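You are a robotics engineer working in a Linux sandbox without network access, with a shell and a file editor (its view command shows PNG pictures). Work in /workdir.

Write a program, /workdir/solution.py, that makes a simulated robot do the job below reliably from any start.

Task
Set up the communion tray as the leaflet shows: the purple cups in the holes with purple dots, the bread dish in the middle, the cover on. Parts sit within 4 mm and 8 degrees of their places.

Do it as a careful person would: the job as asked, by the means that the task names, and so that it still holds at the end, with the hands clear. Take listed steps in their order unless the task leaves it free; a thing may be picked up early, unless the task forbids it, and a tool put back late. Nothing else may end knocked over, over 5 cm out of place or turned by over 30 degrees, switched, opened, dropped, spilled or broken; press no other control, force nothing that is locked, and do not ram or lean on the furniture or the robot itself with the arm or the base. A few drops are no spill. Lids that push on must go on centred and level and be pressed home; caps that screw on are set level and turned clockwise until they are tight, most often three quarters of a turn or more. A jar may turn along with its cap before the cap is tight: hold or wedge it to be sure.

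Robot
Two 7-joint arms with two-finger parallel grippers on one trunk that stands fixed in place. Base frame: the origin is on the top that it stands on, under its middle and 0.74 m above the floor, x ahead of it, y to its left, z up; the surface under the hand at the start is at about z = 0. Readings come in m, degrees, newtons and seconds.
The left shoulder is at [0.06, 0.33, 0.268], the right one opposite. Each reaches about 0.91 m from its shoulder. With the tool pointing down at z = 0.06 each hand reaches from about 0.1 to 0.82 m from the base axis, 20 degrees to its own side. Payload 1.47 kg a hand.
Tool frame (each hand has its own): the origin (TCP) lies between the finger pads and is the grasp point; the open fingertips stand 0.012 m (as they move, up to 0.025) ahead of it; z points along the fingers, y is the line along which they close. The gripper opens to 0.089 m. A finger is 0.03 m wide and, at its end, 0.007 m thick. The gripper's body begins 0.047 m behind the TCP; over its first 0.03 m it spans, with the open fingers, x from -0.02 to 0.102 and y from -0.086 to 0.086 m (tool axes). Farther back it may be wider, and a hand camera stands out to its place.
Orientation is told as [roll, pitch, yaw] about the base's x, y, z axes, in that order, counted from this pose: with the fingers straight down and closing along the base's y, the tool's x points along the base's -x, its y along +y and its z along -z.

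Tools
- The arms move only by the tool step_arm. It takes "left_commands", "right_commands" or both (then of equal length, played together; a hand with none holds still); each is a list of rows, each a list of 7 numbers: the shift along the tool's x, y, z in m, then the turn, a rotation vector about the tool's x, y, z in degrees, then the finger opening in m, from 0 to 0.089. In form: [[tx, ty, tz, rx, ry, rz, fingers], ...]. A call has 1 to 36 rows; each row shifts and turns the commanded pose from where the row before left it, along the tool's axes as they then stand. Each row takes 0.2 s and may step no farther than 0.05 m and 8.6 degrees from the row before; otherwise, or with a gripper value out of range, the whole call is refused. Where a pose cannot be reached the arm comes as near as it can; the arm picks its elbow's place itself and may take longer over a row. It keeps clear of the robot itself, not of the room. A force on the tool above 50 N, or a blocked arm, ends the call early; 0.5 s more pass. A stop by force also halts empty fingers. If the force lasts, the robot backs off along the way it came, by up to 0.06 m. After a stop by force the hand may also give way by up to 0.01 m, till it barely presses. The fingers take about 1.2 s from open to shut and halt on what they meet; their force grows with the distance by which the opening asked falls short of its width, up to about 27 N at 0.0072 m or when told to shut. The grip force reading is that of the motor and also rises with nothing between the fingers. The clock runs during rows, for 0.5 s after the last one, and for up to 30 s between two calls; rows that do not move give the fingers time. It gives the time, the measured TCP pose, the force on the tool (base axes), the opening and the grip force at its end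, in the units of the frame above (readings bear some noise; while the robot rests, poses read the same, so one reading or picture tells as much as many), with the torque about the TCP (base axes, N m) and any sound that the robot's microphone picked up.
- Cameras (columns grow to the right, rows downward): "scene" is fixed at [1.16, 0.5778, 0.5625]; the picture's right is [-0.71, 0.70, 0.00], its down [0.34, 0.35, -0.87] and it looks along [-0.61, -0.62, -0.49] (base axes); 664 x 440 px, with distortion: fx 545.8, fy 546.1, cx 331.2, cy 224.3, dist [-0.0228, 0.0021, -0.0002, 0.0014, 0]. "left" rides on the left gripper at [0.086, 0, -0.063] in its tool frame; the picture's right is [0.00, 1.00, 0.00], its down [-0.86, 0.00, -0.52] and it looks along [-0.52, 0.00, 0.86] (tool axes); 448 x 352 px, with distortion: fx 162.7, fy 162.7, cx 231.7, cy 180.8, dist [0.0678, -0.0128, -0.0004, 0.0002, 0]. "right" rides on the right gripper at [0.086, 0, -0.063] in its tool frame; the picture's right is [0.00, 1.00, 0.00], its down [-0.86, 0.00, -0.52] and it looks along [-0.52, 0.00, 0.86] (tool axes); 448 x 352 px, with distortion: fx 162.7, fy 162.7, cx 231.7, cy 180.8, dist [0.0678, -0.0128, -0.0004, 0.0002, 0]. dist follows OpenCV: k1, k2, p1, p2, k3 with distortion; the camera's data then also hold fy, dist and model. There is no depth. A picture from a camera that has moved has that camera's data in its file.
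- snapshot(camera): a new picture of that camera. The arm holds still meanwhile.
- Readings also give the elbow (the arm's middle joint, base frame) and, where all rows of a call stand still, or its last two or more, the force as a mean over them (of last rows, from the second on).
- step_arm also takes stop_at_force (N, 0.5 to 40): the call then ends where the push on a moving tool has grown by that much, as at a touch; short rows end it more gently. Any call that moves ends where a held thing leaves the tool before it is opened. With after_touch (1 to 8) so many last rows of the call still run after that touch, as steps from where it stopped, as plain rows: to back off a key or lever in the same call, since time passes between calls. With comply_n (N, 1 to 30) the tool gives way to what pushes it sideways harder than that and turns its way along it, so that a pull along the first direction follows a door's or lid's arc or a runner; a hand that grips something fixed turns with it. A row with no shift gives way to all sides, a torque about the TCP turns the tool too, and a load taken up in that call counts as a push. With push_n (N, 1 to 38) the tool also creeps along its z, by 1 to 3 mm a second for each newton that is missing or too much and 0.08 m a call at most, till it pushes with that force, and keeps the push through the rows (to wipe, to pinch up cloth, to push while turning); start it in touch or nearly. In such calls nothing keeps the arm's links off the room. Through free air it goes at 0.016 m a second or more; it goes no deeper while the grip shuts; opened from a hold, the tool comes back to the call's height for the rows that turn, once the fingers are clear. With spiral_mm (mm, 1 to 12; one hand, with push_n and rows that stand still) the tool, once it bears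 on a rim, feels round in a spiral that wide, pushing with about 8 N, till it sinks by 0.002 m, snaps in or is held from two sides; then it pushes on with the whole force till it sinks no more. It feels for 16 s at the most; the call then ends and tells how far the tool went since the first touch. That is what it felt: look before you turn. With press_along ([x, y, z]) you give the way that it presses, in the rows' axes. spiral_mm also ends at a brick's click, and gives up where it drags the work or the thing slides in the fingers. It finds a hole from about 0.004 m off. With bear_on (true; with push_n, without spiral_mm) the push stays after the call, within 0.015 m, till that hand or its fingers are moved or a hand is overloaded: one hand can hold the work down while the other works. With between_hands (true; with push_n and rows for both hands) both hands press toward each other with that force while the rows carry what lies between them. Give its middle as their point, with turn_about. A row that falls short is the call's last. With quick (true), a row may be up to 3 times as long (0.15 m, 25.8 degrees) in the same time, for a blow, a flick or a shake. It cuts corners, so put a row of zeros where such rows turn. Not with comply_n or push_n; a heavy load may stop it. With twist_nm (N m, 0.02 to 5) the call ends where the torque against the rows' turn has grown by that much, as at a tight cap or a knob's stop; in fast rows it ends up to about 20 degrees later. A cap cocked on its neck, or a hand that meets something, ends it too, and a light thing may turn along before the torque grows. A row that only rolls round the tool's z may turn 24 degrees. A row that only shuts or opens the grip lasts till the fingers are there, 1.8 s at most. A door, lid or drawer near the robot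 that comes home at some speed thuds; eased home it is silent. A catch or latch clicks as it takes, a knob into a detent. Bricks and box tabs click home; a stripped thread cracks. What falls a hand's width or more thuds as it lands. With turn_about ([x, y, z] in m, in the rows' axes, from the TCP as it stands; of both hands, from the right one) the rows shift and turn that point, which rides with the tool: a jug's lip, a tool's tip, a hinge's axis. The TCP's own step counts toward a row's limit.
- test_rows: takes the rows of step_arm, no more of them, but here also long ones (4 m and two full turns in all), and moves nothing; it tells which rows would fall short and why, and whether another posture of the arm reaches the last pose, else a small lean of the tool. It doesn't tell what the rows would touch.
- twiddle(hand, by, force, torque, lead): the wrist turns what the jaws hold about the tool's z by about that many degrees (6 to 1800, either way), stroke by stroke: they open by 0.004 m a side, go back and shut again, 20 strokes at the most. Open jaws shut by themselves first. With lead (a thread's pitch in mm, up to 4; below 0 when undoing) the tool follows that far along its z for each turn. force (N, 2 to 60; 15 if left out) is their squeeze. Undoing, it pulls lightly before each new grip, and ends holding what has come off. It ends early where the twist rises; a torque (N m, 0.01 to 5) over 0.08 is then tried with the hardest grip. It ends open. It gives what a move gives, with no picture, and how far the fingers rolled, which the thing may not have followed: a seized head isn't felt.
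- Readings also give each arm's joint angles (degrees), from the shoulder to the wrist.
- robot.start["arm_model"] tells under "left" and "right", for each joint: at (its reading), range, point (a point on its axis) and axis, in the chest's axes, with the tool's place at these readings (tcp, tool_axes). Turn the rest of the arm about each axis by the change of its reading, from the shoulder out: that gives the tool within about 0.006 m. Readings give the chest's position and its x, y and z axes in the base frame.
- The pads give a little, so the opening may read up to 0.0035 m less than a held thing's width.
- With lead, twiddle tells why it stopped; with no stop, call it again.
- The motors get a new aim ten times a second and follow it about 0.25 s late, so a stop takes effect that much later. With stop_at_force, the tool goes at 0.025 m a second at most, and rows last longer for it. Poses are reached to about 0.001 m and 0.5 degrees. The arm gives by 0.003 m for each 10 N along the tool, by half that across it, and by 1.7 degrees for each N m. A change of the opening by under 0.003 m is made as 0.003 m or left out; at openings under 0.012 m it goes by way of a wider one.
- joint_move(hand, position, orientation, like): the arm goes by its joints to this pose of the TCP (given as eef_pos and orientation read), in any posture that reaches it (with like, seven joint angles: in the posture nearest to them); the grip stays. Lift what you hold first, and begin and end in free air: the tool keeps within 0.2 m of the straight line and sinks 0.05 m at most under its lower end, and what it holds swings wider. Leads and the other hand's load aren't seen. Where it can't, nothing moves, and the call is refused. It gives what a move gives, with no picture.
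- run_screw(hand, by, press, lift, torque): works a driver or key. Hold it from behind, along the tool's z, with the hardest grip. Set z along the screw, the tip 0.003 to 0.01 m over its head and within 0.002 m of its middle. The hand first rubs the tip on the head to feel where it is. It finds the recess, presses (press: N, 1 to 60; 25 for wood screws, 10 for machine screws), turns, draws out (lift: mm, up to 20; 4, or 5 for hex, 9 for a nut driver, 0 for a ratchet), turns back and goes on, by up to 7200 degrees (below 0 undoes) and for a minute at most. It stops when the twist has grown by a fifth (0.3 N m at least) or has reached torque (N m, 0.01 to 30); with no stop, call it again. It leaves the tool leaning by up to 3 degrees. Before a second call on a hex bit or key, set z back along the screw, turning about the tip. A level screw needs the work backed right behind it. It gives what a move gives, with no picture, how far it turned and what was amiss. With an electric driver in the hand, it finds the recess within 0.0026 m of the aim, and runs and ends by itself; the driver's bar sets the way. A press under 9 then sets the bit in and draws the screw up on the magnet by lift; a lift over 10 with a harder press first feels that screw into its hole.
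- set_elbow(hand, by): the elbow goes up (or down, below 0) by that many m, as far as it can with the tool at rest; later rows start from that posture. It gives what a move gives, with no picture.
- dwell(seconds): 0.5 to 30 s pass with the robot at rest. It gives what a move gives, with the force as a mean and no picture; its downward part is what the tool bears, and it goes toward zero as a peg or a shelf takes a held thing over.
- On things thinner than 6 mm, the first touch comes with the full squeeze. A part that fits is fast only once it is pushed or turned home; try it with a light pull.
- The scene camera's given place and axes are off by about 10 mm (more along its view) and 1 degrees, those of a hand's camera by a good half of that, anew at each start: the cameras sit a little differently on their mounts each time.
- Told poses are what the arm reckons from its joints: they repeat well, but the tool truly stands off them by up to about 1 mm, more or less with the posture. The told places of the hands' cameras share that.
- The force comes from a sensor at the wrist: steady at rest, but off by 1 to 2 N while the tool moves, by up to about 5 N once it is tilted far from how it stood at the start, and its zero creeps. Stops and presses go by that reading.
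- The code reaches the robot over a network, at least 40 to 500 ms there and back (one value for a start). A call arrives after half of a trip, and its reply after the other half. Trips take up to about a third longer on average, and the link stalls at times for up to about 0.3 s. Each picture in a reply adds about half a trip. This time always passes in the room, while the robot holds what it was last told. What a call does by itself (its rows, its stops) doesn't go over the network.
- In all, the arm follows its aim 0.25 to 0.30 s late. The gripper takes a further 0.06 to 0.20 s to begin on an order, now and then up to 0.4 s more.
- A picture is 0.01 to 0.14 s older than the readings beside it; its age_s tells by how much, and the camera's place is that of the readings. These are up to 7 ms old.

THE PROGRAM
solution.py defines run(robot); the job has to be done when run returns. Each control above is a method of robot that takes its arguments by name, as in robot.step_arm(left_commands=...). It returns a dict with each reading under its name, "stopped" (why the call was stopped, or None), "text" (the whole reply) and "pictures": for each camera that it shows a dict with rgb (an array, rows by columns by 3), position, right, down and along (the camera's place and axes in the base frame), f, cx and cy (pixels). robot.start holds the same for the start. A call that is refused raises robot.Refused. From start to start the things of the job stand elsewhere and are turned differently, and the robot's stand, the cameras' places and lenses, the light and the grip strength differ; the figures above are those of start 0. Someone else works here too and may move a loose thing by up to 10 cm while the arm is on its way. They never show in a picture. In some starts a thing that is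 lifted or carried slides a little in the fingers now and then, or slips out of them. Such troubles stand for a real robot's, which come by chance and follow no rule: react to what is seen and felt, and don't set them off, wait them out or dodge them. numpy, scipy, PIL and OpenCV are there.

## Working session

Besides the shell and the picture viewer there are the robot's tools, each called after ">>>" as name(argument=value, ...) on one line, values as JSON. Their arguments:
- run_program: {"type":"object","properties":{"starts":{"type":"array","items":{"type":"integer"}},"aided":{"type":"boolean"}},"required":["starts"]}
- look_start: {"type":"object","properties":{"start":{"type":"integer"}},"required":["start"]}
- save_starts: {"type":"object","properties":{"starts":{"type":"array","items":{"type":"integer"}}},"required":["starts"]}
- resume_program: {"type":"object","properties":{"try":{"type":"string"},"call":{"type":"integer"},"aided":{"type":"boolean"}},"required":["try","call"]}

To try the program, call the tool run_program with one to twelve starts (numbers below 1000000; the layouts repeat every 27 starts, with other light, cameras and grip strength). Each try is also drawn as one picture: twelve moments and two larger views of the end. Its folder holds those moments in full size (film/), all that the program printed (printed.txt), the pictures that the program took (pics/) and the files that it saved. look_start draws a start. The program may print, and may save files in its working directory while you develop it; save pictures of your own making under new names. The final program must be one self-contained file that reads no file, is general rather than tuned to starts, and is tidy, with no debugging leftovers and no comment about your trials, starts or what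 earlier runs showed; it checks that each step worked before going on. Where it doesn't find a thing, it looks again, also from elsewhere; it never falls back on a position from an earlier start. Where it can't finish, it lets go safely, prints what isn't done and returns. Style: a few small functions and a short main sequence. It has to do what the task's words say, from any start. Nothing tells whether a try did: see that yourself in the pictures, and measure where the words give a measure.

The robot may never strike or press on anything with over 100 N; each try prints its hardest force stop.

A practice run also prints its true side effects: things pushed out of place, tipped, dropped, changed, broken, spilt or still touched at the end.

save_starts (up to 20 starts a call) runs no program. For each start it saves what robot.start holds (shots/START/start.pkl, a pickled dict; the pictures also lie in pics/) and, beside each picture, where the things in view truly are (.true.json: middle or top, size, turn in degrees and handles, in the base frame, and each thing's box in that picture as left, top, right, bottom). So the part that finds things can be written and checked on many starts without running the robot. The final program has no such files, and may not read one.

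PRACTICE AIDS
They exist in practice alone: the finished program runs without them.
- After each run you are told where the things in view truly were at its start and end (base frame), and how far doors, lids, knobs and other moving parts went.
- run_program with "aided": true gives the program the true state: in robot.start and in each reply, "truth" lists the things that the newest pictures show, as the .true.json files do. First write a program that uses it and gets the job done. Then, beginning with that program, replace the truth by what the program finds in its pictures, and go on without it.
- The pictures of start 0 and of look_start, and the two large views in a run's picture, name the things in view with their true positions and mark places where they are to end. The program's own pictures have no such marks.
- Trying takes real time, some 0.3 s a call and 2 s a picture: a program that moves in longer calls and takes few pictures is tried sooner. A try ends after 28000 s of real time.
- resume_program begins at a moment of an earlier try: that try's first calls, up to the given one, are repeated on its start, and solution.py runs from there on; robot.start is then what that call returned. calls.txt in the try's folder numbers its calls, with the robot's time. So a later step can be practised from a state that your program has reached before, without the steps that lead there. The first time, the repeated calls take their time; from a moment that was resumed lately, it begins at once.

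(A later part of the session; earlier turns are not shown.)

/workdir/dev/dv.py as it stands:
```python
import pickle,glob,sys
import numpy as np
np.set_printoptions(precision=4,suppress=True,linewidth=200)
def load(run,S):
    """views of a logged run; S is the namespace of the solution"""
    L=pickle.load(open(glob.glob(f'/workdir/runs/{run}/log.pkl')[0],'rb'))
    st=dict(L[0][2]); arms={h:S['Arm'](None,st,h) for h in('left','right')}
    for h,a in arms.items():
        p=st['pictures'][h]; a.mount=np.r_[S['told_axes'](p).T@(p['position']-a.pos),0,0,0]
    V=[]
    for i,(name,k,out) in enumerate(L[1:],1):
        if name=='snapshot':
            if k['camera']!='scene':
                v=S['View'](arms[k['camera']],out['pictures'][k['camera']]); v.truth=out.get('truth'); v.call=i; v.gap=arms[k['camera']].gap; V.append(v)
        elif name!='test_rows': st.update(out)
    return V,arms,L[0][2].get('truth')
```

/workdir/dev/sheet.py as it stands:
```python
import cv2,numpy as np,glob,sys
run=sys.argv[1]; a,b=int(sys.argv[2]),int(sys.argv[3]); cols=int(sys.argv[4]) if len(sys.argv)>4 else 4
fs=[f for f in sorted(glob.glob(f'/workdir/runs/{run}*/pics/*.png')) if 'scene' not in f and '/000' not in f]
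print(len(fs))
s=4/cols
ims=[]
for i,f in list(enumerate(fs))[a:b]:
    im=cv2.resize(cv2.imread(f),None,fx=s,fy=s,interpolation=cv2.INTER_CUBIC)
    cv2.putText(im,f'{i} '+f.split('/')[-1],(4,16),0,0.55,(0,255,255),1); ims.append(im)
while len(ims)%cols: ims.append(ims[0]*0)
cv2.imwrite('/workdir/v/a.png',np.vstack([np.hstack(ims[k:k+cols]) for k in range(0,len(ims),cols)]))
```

View /workdir/start0/pics/000_scene.png

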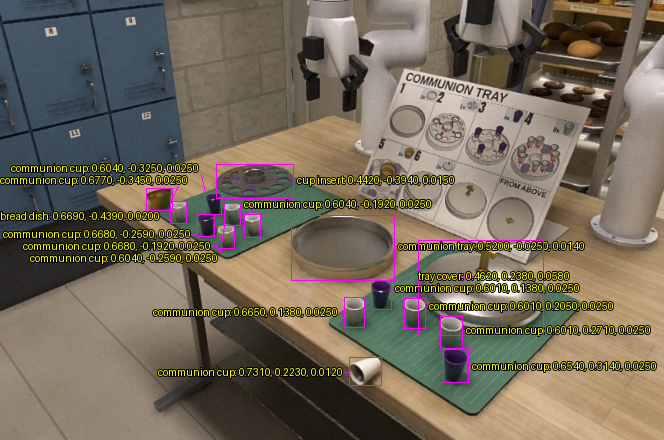

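```bash
cd /workdir && python3 dev/sheet.py 007_start4 0 16 4 && cat > dev/lay.py <<'E'
import json,glob,numpy as np
for s in range(20):
    T={}
    for f in glob.glob(f'/workdir/shots/{s}/pics/*.true.json'):
        j=json.load(open(f))
        j=j if isinstance(j,list) else j.get('things',j)
        for o in j: T[tuple(np.round(o['centre'],3))]=o
    print('start',s)
    for n in ('communion tray','cup insert','bread dish','tray cover'):
        for o in T.values():
            if o['name']==n: print('  ',n,np.round(o['centre'],3),o['tilt'],o['yaw'],end=';')
    print()
    print('   ',' '.join(f"({o['centre'][0]:.2f},{o['centre'][1]:.2f},{'L' if o['tilt']>30 else round(o['foot_top_z'][0]*1000)}{'' if o['tilt']<1 or o['tilt']>30 else ' t%d'%o['tilt']})" for o in sorted(T.values(),key=lambda o:o['centre'][1]) if o['name']=='communion cup'))
E
python3 dev/lay.py
```

```text
25
start 0
   communion tray [ 0.52  -0.025  0.014] 0 172.0;   cup insert [ 0.442 -0.394  0.015] 0 -49.0;   bread dish [ 0.669 -0.439  0.02 ] 12 -75.0;   tray cover [0.462 0.238 0.058] 0 90.0;
    (0.68,-0.34,6) (0.60,-0.33,6) (0.67,-0.26,6) (0.60,-0.26,6) (0.67,-0.19,6) (0.60,-0.19,6) (0.67,0.14,6) (0.60,0.14,6) (0.60,0.20,6) (0.73,0.22,L) (0.60,0.27,6) (0.65,0.31,6)
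start 1
   communion tray [ 0.529 -0.011  0.014] 0 99.0;   cup insert [ 0.463 -0.298  0.015] 0 90.0;   bread dish [ 0.644 -0.426  0.022] 0 -61.0;   tray cover [0.426 0.34  0.057] 3 75.0;
    (0.53,-0.46,L) (0.61,-0.33,6) (0.67,-0.27,6) (0.60,-0.27,6) (0.60,-0.20,6) (0.69,-0.20,6) (0.64,0.15,6) (0.67,0.21,6) (0.60,0.22,6) (0.67,0.29,6) (0.60,0.29,6) (0.66,0.35,6)
start 2
   communion tray [ 0.519 -0.028  0.014] 0 104.0;   cup insert [ 0.452 -0.306  0.015] 0 89.0;   bread dish [ 0.646 -0.458  0.02 ] 11 -144.0;   tray cover [0.446 0.255 0.058] 0 87.0;
    (0.51,-0.43,6) (0.58,-0.35,6) (0.72,-0.34,L) (0.65,-0.28,6) (0.58,-0.23,6) (0.66,-0.21,6) (0.58,0.15,6) (0.70,0.17,0) (0.59,0.23,6) (0.67,0.27,6) (0.59,0.28,6) (0.62,0.35,6)
start 3
   communion tray [ 0.457 -0.077  0.014] 0 166.0;   cup insert [ 0.463 -0.348  0.015] 0 90.0;   bread dish [ 0.575 -0.514  0.016] 0 24.0;   tray cover [0.447 0.198 0.058] 0 93.0;
    (0.65,-0.51,0) (0.68,-0.43,6) (0.60,-0.38,6) (0.61,-0.33,6) (0.67,-0.32,6) (0.68,-0.25,6) (0.59,0.10,6) (0.72,0.12,L) (0.59,0.17,6) (0.58,0.24,6) (0.67,0.25,6) (0.61,0.29,6)
start 4
   communion tray [ 0.513 -0.028  0.014] 0 81.0;   cup insert [ 0.425 -0.294  0.015] 0 -5.0;   bread dish [ 0.597 -0.445  0.02 ] 12 110.0;   tray cover [0.46  0.253 0.058] 0 87.0;
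    (0.67,-0.43,6) (0.68,-0.37,6) (0.60,-0.37,6) (0.66,-0.31,6) (0.60,-0.27,6) (0.68,-0.23,6) (0.59,0.14,6) (0.66,0.15,6) (0.60,0.21,6) (0.68,0.23,6) (0.60,0.28,6) (0.63,0.34,6)
start 5
   communion tray [ 0.521 -0.054  0.014] 0 85.0;   cup insert [ 0.463 -0.348  0.015] 0 90.0;   bread dish [ 0.63  -0.448  0.022] 0 90.0;   tray cover [0.444 0.18  0.058] 0 -174.0;
    (0.53,-0.52,L) (0.70,-0.49,0) (0.60,-0.38,6) (0.65,-0.37,6) (0.60,-0.32,6) (0.69,-0.28,6) (0.62,0.13,6) (0.61,0.18,6) (0.59,0.23,6) (0.69,0.23,6) (0.52,0.33,6) (0.67,0.33,6)
start 6
   communion tray [ 0.462 -0.041  0.014] 0 88.0;   cup insert [ 0.439 -0.269  0.015] 0 -92.0;   bread dish [ 0.644 -0.441  0.02 ] 12 12.0;   tray cover [0.451 0.233 0.058] 0 93.0;
    (0.48,-0.46,0) (0.59,-0.33,6) (0.68,-0.28,6) (0.59,-0.26,6) (0.66,-0.20,6) (0.60,-0.20,6) (0.67,0.16,6) (0.59,0.21,6) (0.66,0.21,6) (0.59,0.26,6) (0.67,0.28,6) (0.65,0.36,6)
start 7
   communion tray [ 0.539 -0.039  0.014] 0 3.0;   cup insert [ 0.45  -0.371  0.015] 0 160.0;   bread dish [ 0.663 -0.397  0.022] 0 -104.0;   tray cover [0.446 0.307 0.058] 0 88.0;
    (0.68,-0.47,0) (0.60,-0.33,6) (0.67,-0.27,6) (0.60,-0.27,6) (0.67,-0.20,6) (0.58,-0.19,6) (0.61,0.14,6) (0.56,0.15,6) (0.61,0.21,6) (0.67,0.27,6) (0.61,0.28,6) (0.59,0.35,6)
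start 8
   communion tray [ 0.444 -0.017  0.014] 0 90.0;   cup insert [ 0.463 -0.298  0.015] 0 90.0;   bread dish [ 0.657 -0.45   0.019] 10 35.0;   tray cover [0.424 0.303 0.058] 3 178.0;
    (0.54,-0.47,0) (0.49,-0.42,6) (0.63,-0.34,6) (0.68,-0.27,6) (0.60,-0.27,6) (0.61,-0.21,6) (0.67,0.14,6) (0.60,0.14,6) (0.50,0.16,6) (0.60,0.20,6) (0.60,0.27,6) (0.65,0.32,6)
start 9
   communion tray [ 0.449 -0.077  0.014] 0 84.0;   cup insert [ 0.443 -0.35   0.015] 0 -178.0;   bread dish [ 0.655 -0.448  0.022] 0 156.0;   tray cover [0.462 0.188 0.058] 0 90.0;
    (0.58,-0.51,0) (0.60,-0.38,6) (0.66,-0.32,6) (0.60,-0.32,6) (0.68,-0.26,6) (0.60,-0.25,6) (0.67,0.09,6) (0.60,0.09,6) (0.60,0.22,6) (0.69,0.23,6) (0.61,0.27,6) (0.68,0.30,6)
start 10
   communion tray [ 0.539 -0.023  0.014] 0 84.0;   cup insert [ 0.451 -0.301  0.015] 0 85.0;   bread dish [ 0.638 -0.425  0.022] 0 -71.0;   tray cover [0.462 0.238 0.058] 0 90.0;
    (0.65,-0.35,6) (0.59,-0.34,6) (0.66,-0.28,6) (0.59,-0.28,6) (0.66,-0.22,6) (0.60,-0.21,6) (0.72,0.13,L) (0.67,0.20,6) (0.60,0.20,6) (0.60,0.27,6) (0.72,0.34,L) (0.63,0.35,6)
start 11
   communion tray [ 0.457 -0.04   0.014] 0 85.0;   cup insert [ 0.441 -0.26   0.015] 0 87.0;   bread dish [ 0.676 -0.462  0.022] 0 -53.0;   tray cover [0.46  0.253 0.058] 0 87.0;
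    (0.56,-0.45,6) (0.68,-0.36,6) (0.60,-0.36,6) (0.61,-0.29,6) (0.69,-0.27,6) (0.61,-0.23,6) (0.65,0.14,6) (0.60,0.21,6) (0.68,0.22,6) (0.60,0.28,6) (0.60,0.36,6) (0.66,0.37,6)
start 12
   communion tray [ 0.463 -0.05   0.014] 0 81.0;   cup insert [ 0.424 -0.282  0.015] 0 -2.0;   bread dish [ 0.636 -0.455  0.022] 0 -158.0;   tray cover [0.468 0.333 0.058] 0 -180.0;
    (0.56,-0.45,6) (0.63,-0.39,6) (0.57,-0.39,6) (0.65,-0.30,6) (0.59,-0.30,6) (0.65,-0.23,6) (0.67,0.15,6) (0.61,0.15,6) (0.55,0.18,6) (0.61,0.22,6) (0.61,0.28,6) (0.64,0.35,6)
start 13
   communion tray [ 0.467 -0.009  0.014] 0 90.0;   cup insert [ 0.434 -0.327  0.015] 0 80.0;   bread dish [ 0.671 -0.463  0.016] 0 -6.0;   tray cover [0.441 0.284 0.058] 0 5.0;
    (0.73,-0.40,L) (0.66,-0.34,6) (0.60,-0.33,6) (0.60,-0.27,6) (0.73,-0.22,L) (0.60,-0.20,6) (0.61,0.16,6) (0.68,0.20,6) (0.61,0.23,6) (0.72,0.33,L) (0.60,0.33,6) (0.68,0.36,6)
start 14
   communion tray [ 0.511 -0.033  0.014] 0 96.0;   cup insert [ 0.415 -0.368  0.015] 0 107.0;   bread dish [ 0.584 -0.446  0.02 ] 11 51.0;   tray cover [0.441 0.323 0.058] 0 -92.0;
    (0.73,-0.38,L) (0.60,-0.33,6) (0.66,-0.29,6) (0.60,-0.27,6) (0.67,-0.20,6) (0.60,-0.20,6) (0.65,0.13,6) (0.59,0.15,6) (0.59,0.20,6) (0.61,0.26,6) (0.68,0.27,6) (0.73,0.33,L)
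start 15
   communion tray [ 0.535 -0.029  0.014] 0 100.0;   cup insert [ 0.412 -0.381  0.015] 0 -65.0;   bread dish [ 0.63  -0.398  0.022] 0 90.0;   tray cover [0.452 0.243 0.058] 0 92.0;
    (0.72,-0.44,L) (0.67,-0.33,6) (0.59,-0.32,6) (0.60,-0.27,6) (0.68,-0.20,6) (0.60,-0.20,6) (0.59,0.15,6) (0.68,0.16,6) (0.59,0.21,6) (0.66,0.24,6) (0.59,0.28,6) (0.67,0.34,6)
start 16
   communion tray [ 0.544 -0.017  0.014] 0 89.0;   cup insert [ 0.455 -0.299  0.015] 0 86.0;   bread dish [ 0.657 -0.423  0.022] 0 -71.0;   tray cover [0.452 0.25  0.058] 0 86.0;
    (0.48,-0.45,0) (0.71,-0.37,L) (0.59,-0.34,6) (0.59,-0.28,6) (0.68,-0.22,6) (0.60,-0.21,6) (0.59,0.21,6) (0.68,0.21,6) (0.59,0.27,6) (0.65,0.29,6) (0.60,0.36,6) (0.67,0.36,6)
start 17
   communion tray [ 0.456 -0.077  0.014] 0 90.0;   cup insert [ 0.442 -0.394  0.015] 0 72.0;   bread dish [ 0.682 -0.49   0.021] 14 -137.0;   tray cover [0.441 0.268 0.058] 0 -170.0;
    (0.67,-0.38,6) (0.60,-0.38,6) (0.67,-0.32,6) (0.60,-0.32,6) (0.67,-0.25,6) (0.60,-0.25,6) (0.52,0.10,6) (0.67,0.14,6) (0.61,0.18,6) (0.68,0.20,6) (0.60,0.24,6) (0.64,0.31,6)
start 18
   communion tray [ 0.486 -0.019  0.014] 0 94.0;   cup insert [ 0.479 -0.321  0.015] 0 -180.0;   bread dish [ 0.701 -0.416  0.02 ] 14 44.0;   tray cover [0.45  0.309 0.058] 0 -89.0;
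    (0.61,-0.42,6) (0.60,-0.33,6) (0.67,-0.27,6) (0.60,-0.27,6) (0.61,-0.20,6) (0.73,-0.18,L) (0.49,0.16,6) (0.65,0.17,6) (0.68,0.24,6) (0.60,0.25,6) (0.60,0.34,6) (0.70,0.36,6)
start 19
   communion tray [ 0.546 -0.032  0.014] 0 79.0;   cup insert [ 0.421 -0.387  0.015] 0 -96.0;   bread dish [ 0.636 -0.446  0.02 ] 11 -167.0;   tray cover [0.44  0.233 0.058] 0 -175.0;
    (0.60,-0.46,L) (0.57,-0.34,6) (0.60,-0.27,6) (0.51,-0.23,6) (0.67,-0.20,6) (0.60,-0.20,6) (0.59,0.15,6) (0.67,0.20,6) (0.61,0.23,6) (0.67,0.27,6) (0.60,0.31,6) (0.67,0.35,6)
```

View /workdir/v/a.png

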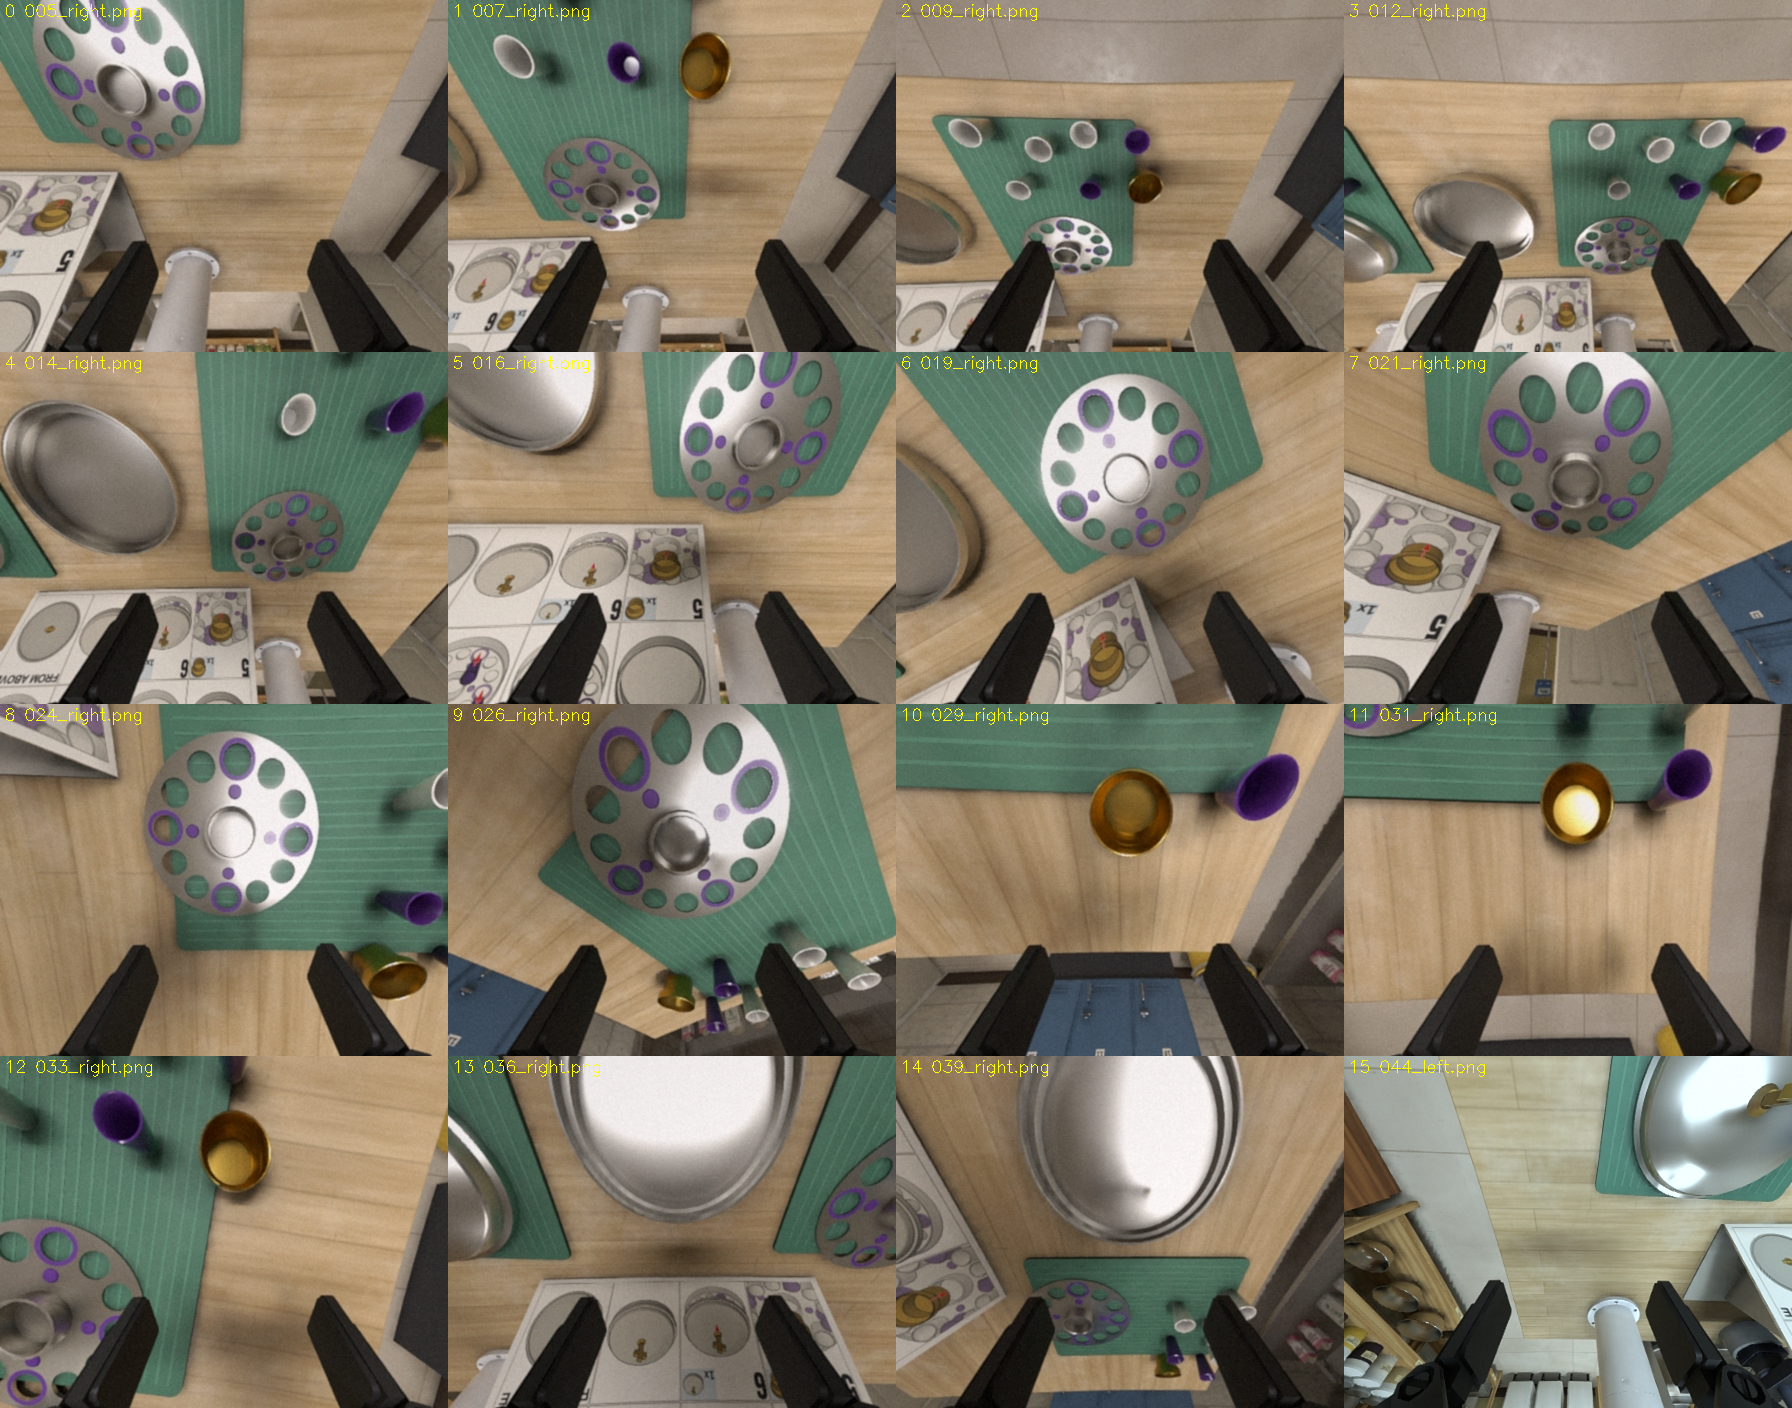

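```bash
cd /workdir/dev && cat > t4.py <<'E'
from dv import *
exec(open('core.py').read()+open('vis.py').read())
V,arms,T=load('007_start0',globals())
for o in T:
    if o['name']!='communion cup' or o['tilt']>5: print(o)
for v in V[:14]: print(v.picture['position'],(v.told.T@(v.picture['position']-v.tcp))*1000, v.picture['along'], v.picture['age_s'])
L=pickle.load(open('/workdir/runs/007_start0/log.pkl','rb'))
am=L[0][2]['arm_model']['right']; 
for k,x in am.items(): print(k,x)
print(L[5][2]['text'])
print([o for o in L if o[0]=='snapshot'][0][2]['text'])
E
python3 t4.py; python3 sheet.py 007_start13 0 25 5
```

```text
{'name': 'communion tray', 'centre': [0.52, -0.025, 0.014], 'size': [0.195, 0.195, 0.028], 'yaw': 172.0, 'tilt': 0, 'foot_top_z': [0.0, 0.028]}
{'name': 'cup insert', 'centre': [0.442, -0.394, 0.015], 'size': [0.186, 0.186, 0.019], 'yaw': -49.0, 'tilt': 0, 'foot_top_z': [0.006, 0.025]}
{'name': 'communion cup', 'centre': [0.731, 0.223, 0.012], 'size': [0.032, 0.032, 0.038], 'yaw': 84.0, 'tilt': 85, 'foot_top_z': [-0.01, 0.035]}
{'name': 'bread dish', 'centre': [0.669, -0.439, 0.02], 'size': [0.056, 0.056, 0.032], 'yaw': -75.0, 'tilt': 12, 'foot_top_z': [-0.003, 0.042]}
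{'name': 'tray cover', 'centre': [0.462, 0.238, 0.058], 'size': [0.205, 0.205, 0.104], 'yaw': 90.0, 'tilt': 0, 'foot_top_z': [0.006, 0.11]}
[ 0.4356 -0.4209  0.2595] [  0.4381 -40.5896 -98.3111] [-0.5187 -0.0003 -0.8549] 0.017
[ 0.5853 -0.421   0.2595] [  0.5661 -40.8048 -98.3372] [-0.5188 -0.0019 -0.8549] 0.028
[ 0.7352 -0.4208  0.2589] [  0.6658 -40.7073 -97.7642] [-0.5214 -0.0021 -0.8534] 0.025
[ 0.7363 -0.2004  0.2599] [  0.6025 -41.0549 -98.2558] [-0.5178 -0.0008 -0.8555] 0.028
[ 0.5854 -0.2002  0.2599] [  0.2789 -40.966  -98.1544] [-0.5154 -0.0006 -0.8569] 0.048
[ 0.4352 -0.2003  0.2598] [  0.2411 -40.8154 -97.9481] [-0.5174 -0.0002 -0.8558] 0.019
[ 0.4305 -0.3878  0.2187] [  0.5695 -41.0631 -98.6437] [-0.2433  0.1386 -0.96  ] 0.04
[ 0.5188 -0.3501  0.1876] [  0.192  -41.0248 -98.2869] [-0.6282 -0.3571 -0.6913] 0.022
[ 0.4415 -0.4209  0.2073] [ -0.5448 -40.5391 -98.5164] [-0.0012 -0.192  -0.9814] 0.025
[ 0.4097 -0.367   0.1748] [ -0.4926 -41.302  -98.7243] [ 0.3956 -0.3321 -0.8563] 0.026
[ 0.6681 -0.4233  0.17  ] [ -1.0376 -40.8716 -97.8287] [-0.0004 -0.5161 -0.8565] 0.039
[ 0.668  -0.4963  0.1803] [ -0.4912 -40.5632 -98.5314] [-0.0003 -0.1115 -0.9937] 0.043
[ 0.6122 -0.449   0.1801] [  0.6049 -40.4667 -98.5023] [-0.1074 -0.0185 -0.9941] 0.015
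[ 0.5058 -0.0246  0.2135] [  0.5366 -41.0746 -98.5981] [-0.5206 -0.0041 -0.8538] 0.038
at [53.06, -9.42, -24.32, 120.62, -4.13, 68.02, -149.37]
range [[-175.0, 175.0], [-116.0, 118.0], [-175.0, 175.0], [-3.0, 181.0], [-175.0, 175.0], [-95.0, 178.0], [-175.0, 175.0]]
point [[0.06, -0.33, 0.0], [0.06, -0.33, 0.0], [0.0312, -0.3683, 0.2891], [0.0768, -0.3436, 0.2969], [0.378, -0.1721, 0.2405], [0.378, -0.1721, 0.2405], [0.4434, -0.1333, 0.1435]]
axis [[0.0, 0.0, 1.0], [-0.7993, 0.601, 0.0], [-0.0983, -0.1308, 0.9865], [-0.4842, 0.8724, 0.0674], [0.7983, 0.472, -0.3741], [-0.5087, 0.8609, 0.0007], [-0.0002, 0.0007, -1.0]]
slides [False, False, False, False, False, False, False]
tcp [0.4434, -0.1332, -0.0063]
tool_axes [[-1.0, 0.0009, 0.0002], [0.0009, 1.0, 0.0007], [-0.0002, 0.0007, -1.0]]
clock: 12.3
left_eef_pos: [0.4496, 0.4191, 0.2701]
left_orientation: [0.0, -0.1, 30.0]
left_ft_force: [-0.1, -0.1, 0.0]
left_torque: [0.01, -0.01, 0.0]
left_finger_gap: 0.0888
left_finger_force: 0.0
left_joint angles: [44.9, -24.6, -49.6, 124.8, -19.5, 72.7, -146.0]
left_elbow: [0.024, 0.4229, 0.549]
right_eef_pos: [0.4994, -0.4205, 0.1966]
right_orientation: [0.1, -0.1, 179.9]
right_ft_force: [-0.3, -0.1, -0.3]
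right_torque: [0.01, -0.04, -0.01]
right_finger_gap: 0.0888
right_finger_force: 0.1
right_joint angles: [2.5, -2.0, -14.0, 124.5, -0.7, 57.5, -11.0]
right_elbow: [0.1009, -0.341, 0.5631]
right joints allow a turn about the tool's z of: [180.0, -160.0]
chest position: [0.0001, 0.0, 0.2681]
chest axes: [[1.0, 0.0, 0.0], [0.0, 1.0, 0.0], [0.0, 0.0, 1.0]]
taken
25
```

View /workdir/v/a.png

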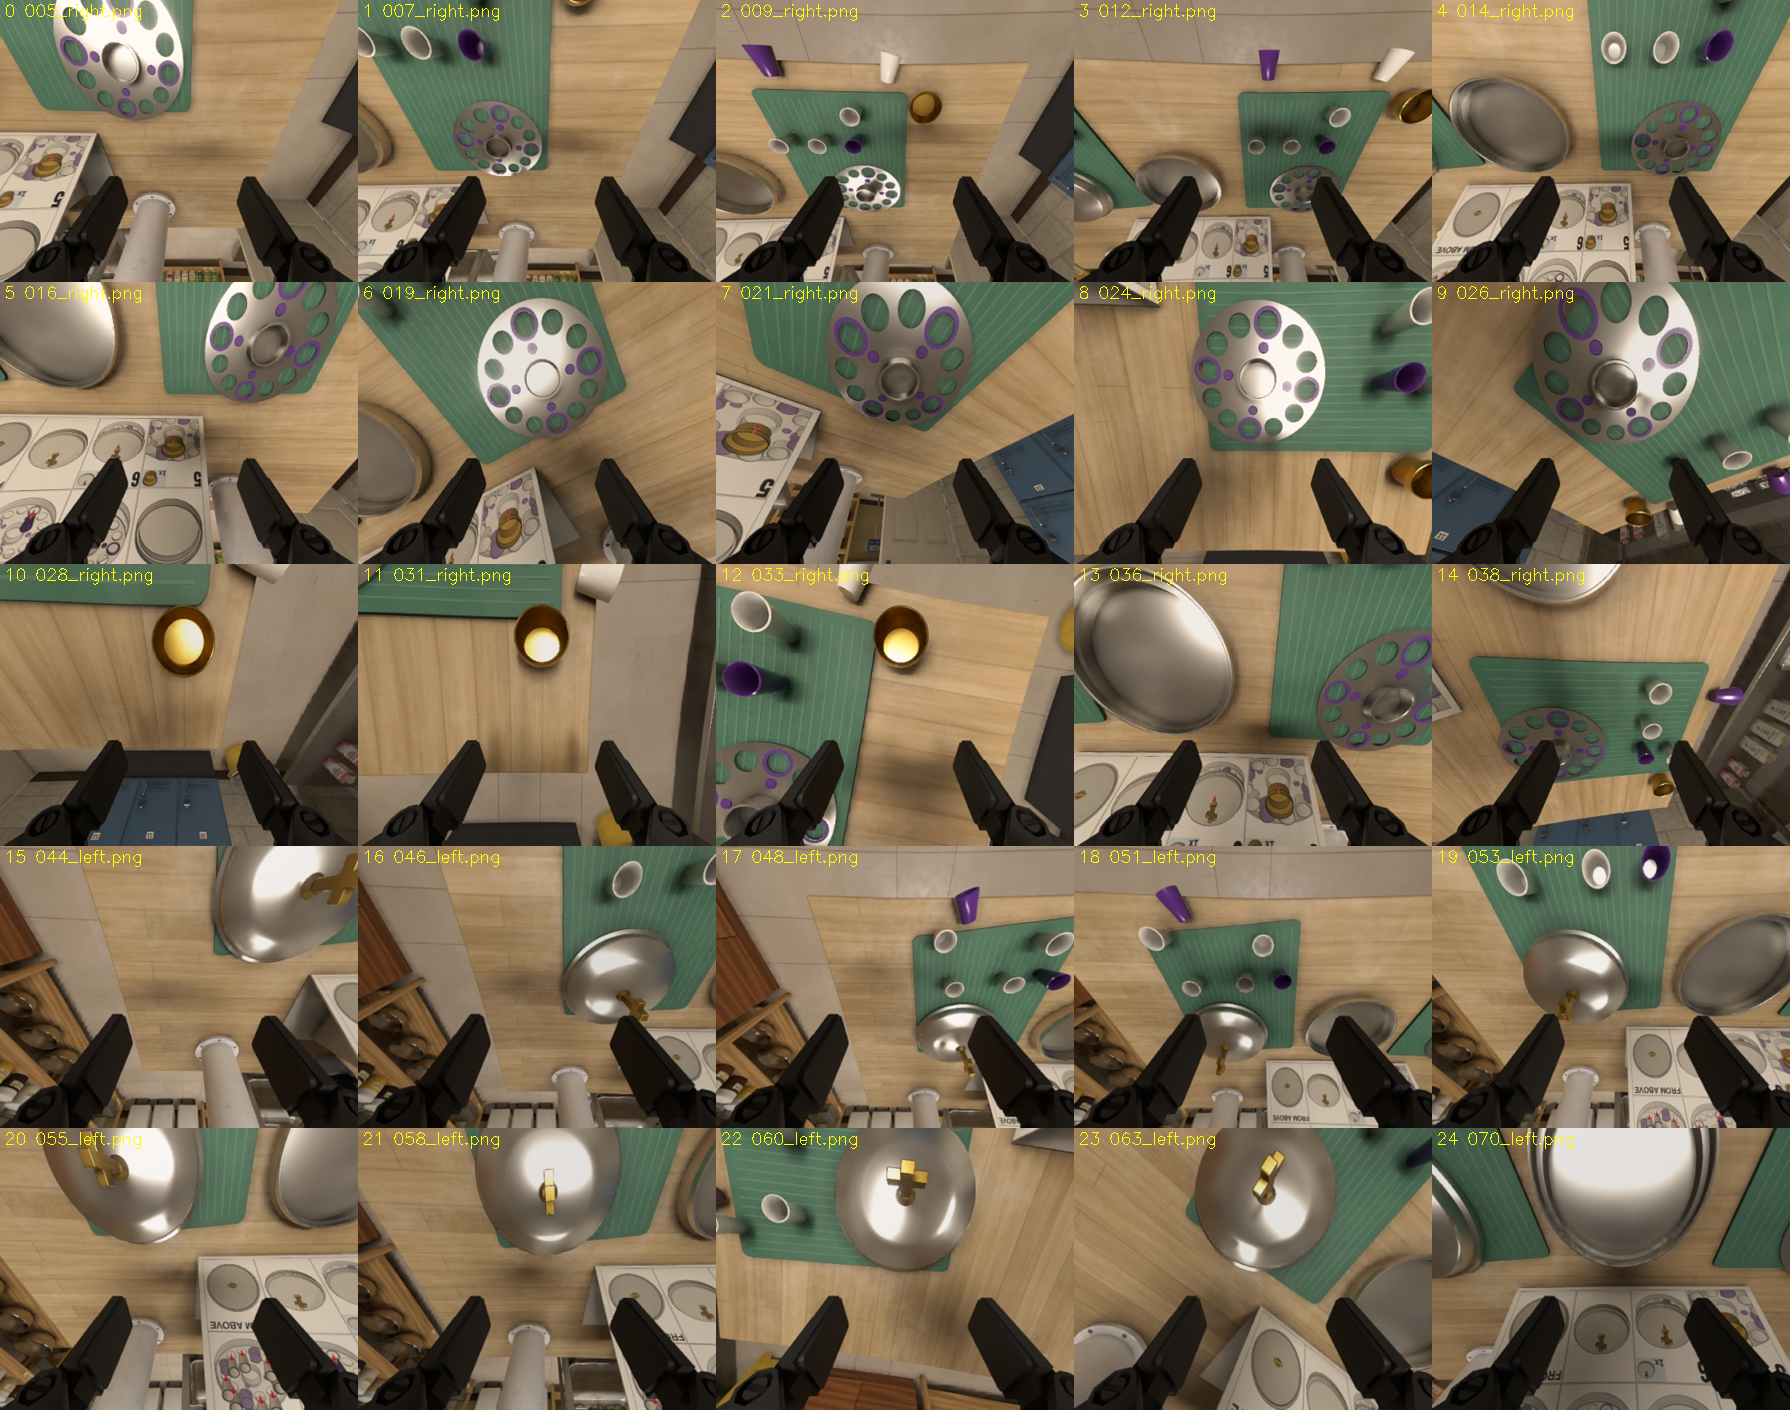

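```bash
cd /workdir && python3 dev/sheet.py 006_start1 0 24 4; ls runs/006_start1/pics | head -80 | grep png | tr '\n' ' '
```

```text
32
000_left.png 000_right.png 000_scene.png 006_right.png 010_right.png 015_right.png 020_right.png 025_right.png 030_right.png 035_right.png 041_right.png 045_right.png 049_right.png 050_scene.png 057_right.png 058_scene.png 060_right.png 062_right.png 065_right.png 067_right.png 069_right.png 072_right.png 073_scene.png 079_right.png 081_right.png 084_right.png 086_right.png 089_right.png 091_right.png 094_right.png 095_scene.png 101_right.png 103_right.png 106_right.png 108_right.png 110_right.png 113_right.png 115_right.png 116_scene.png 122_right.png 
```

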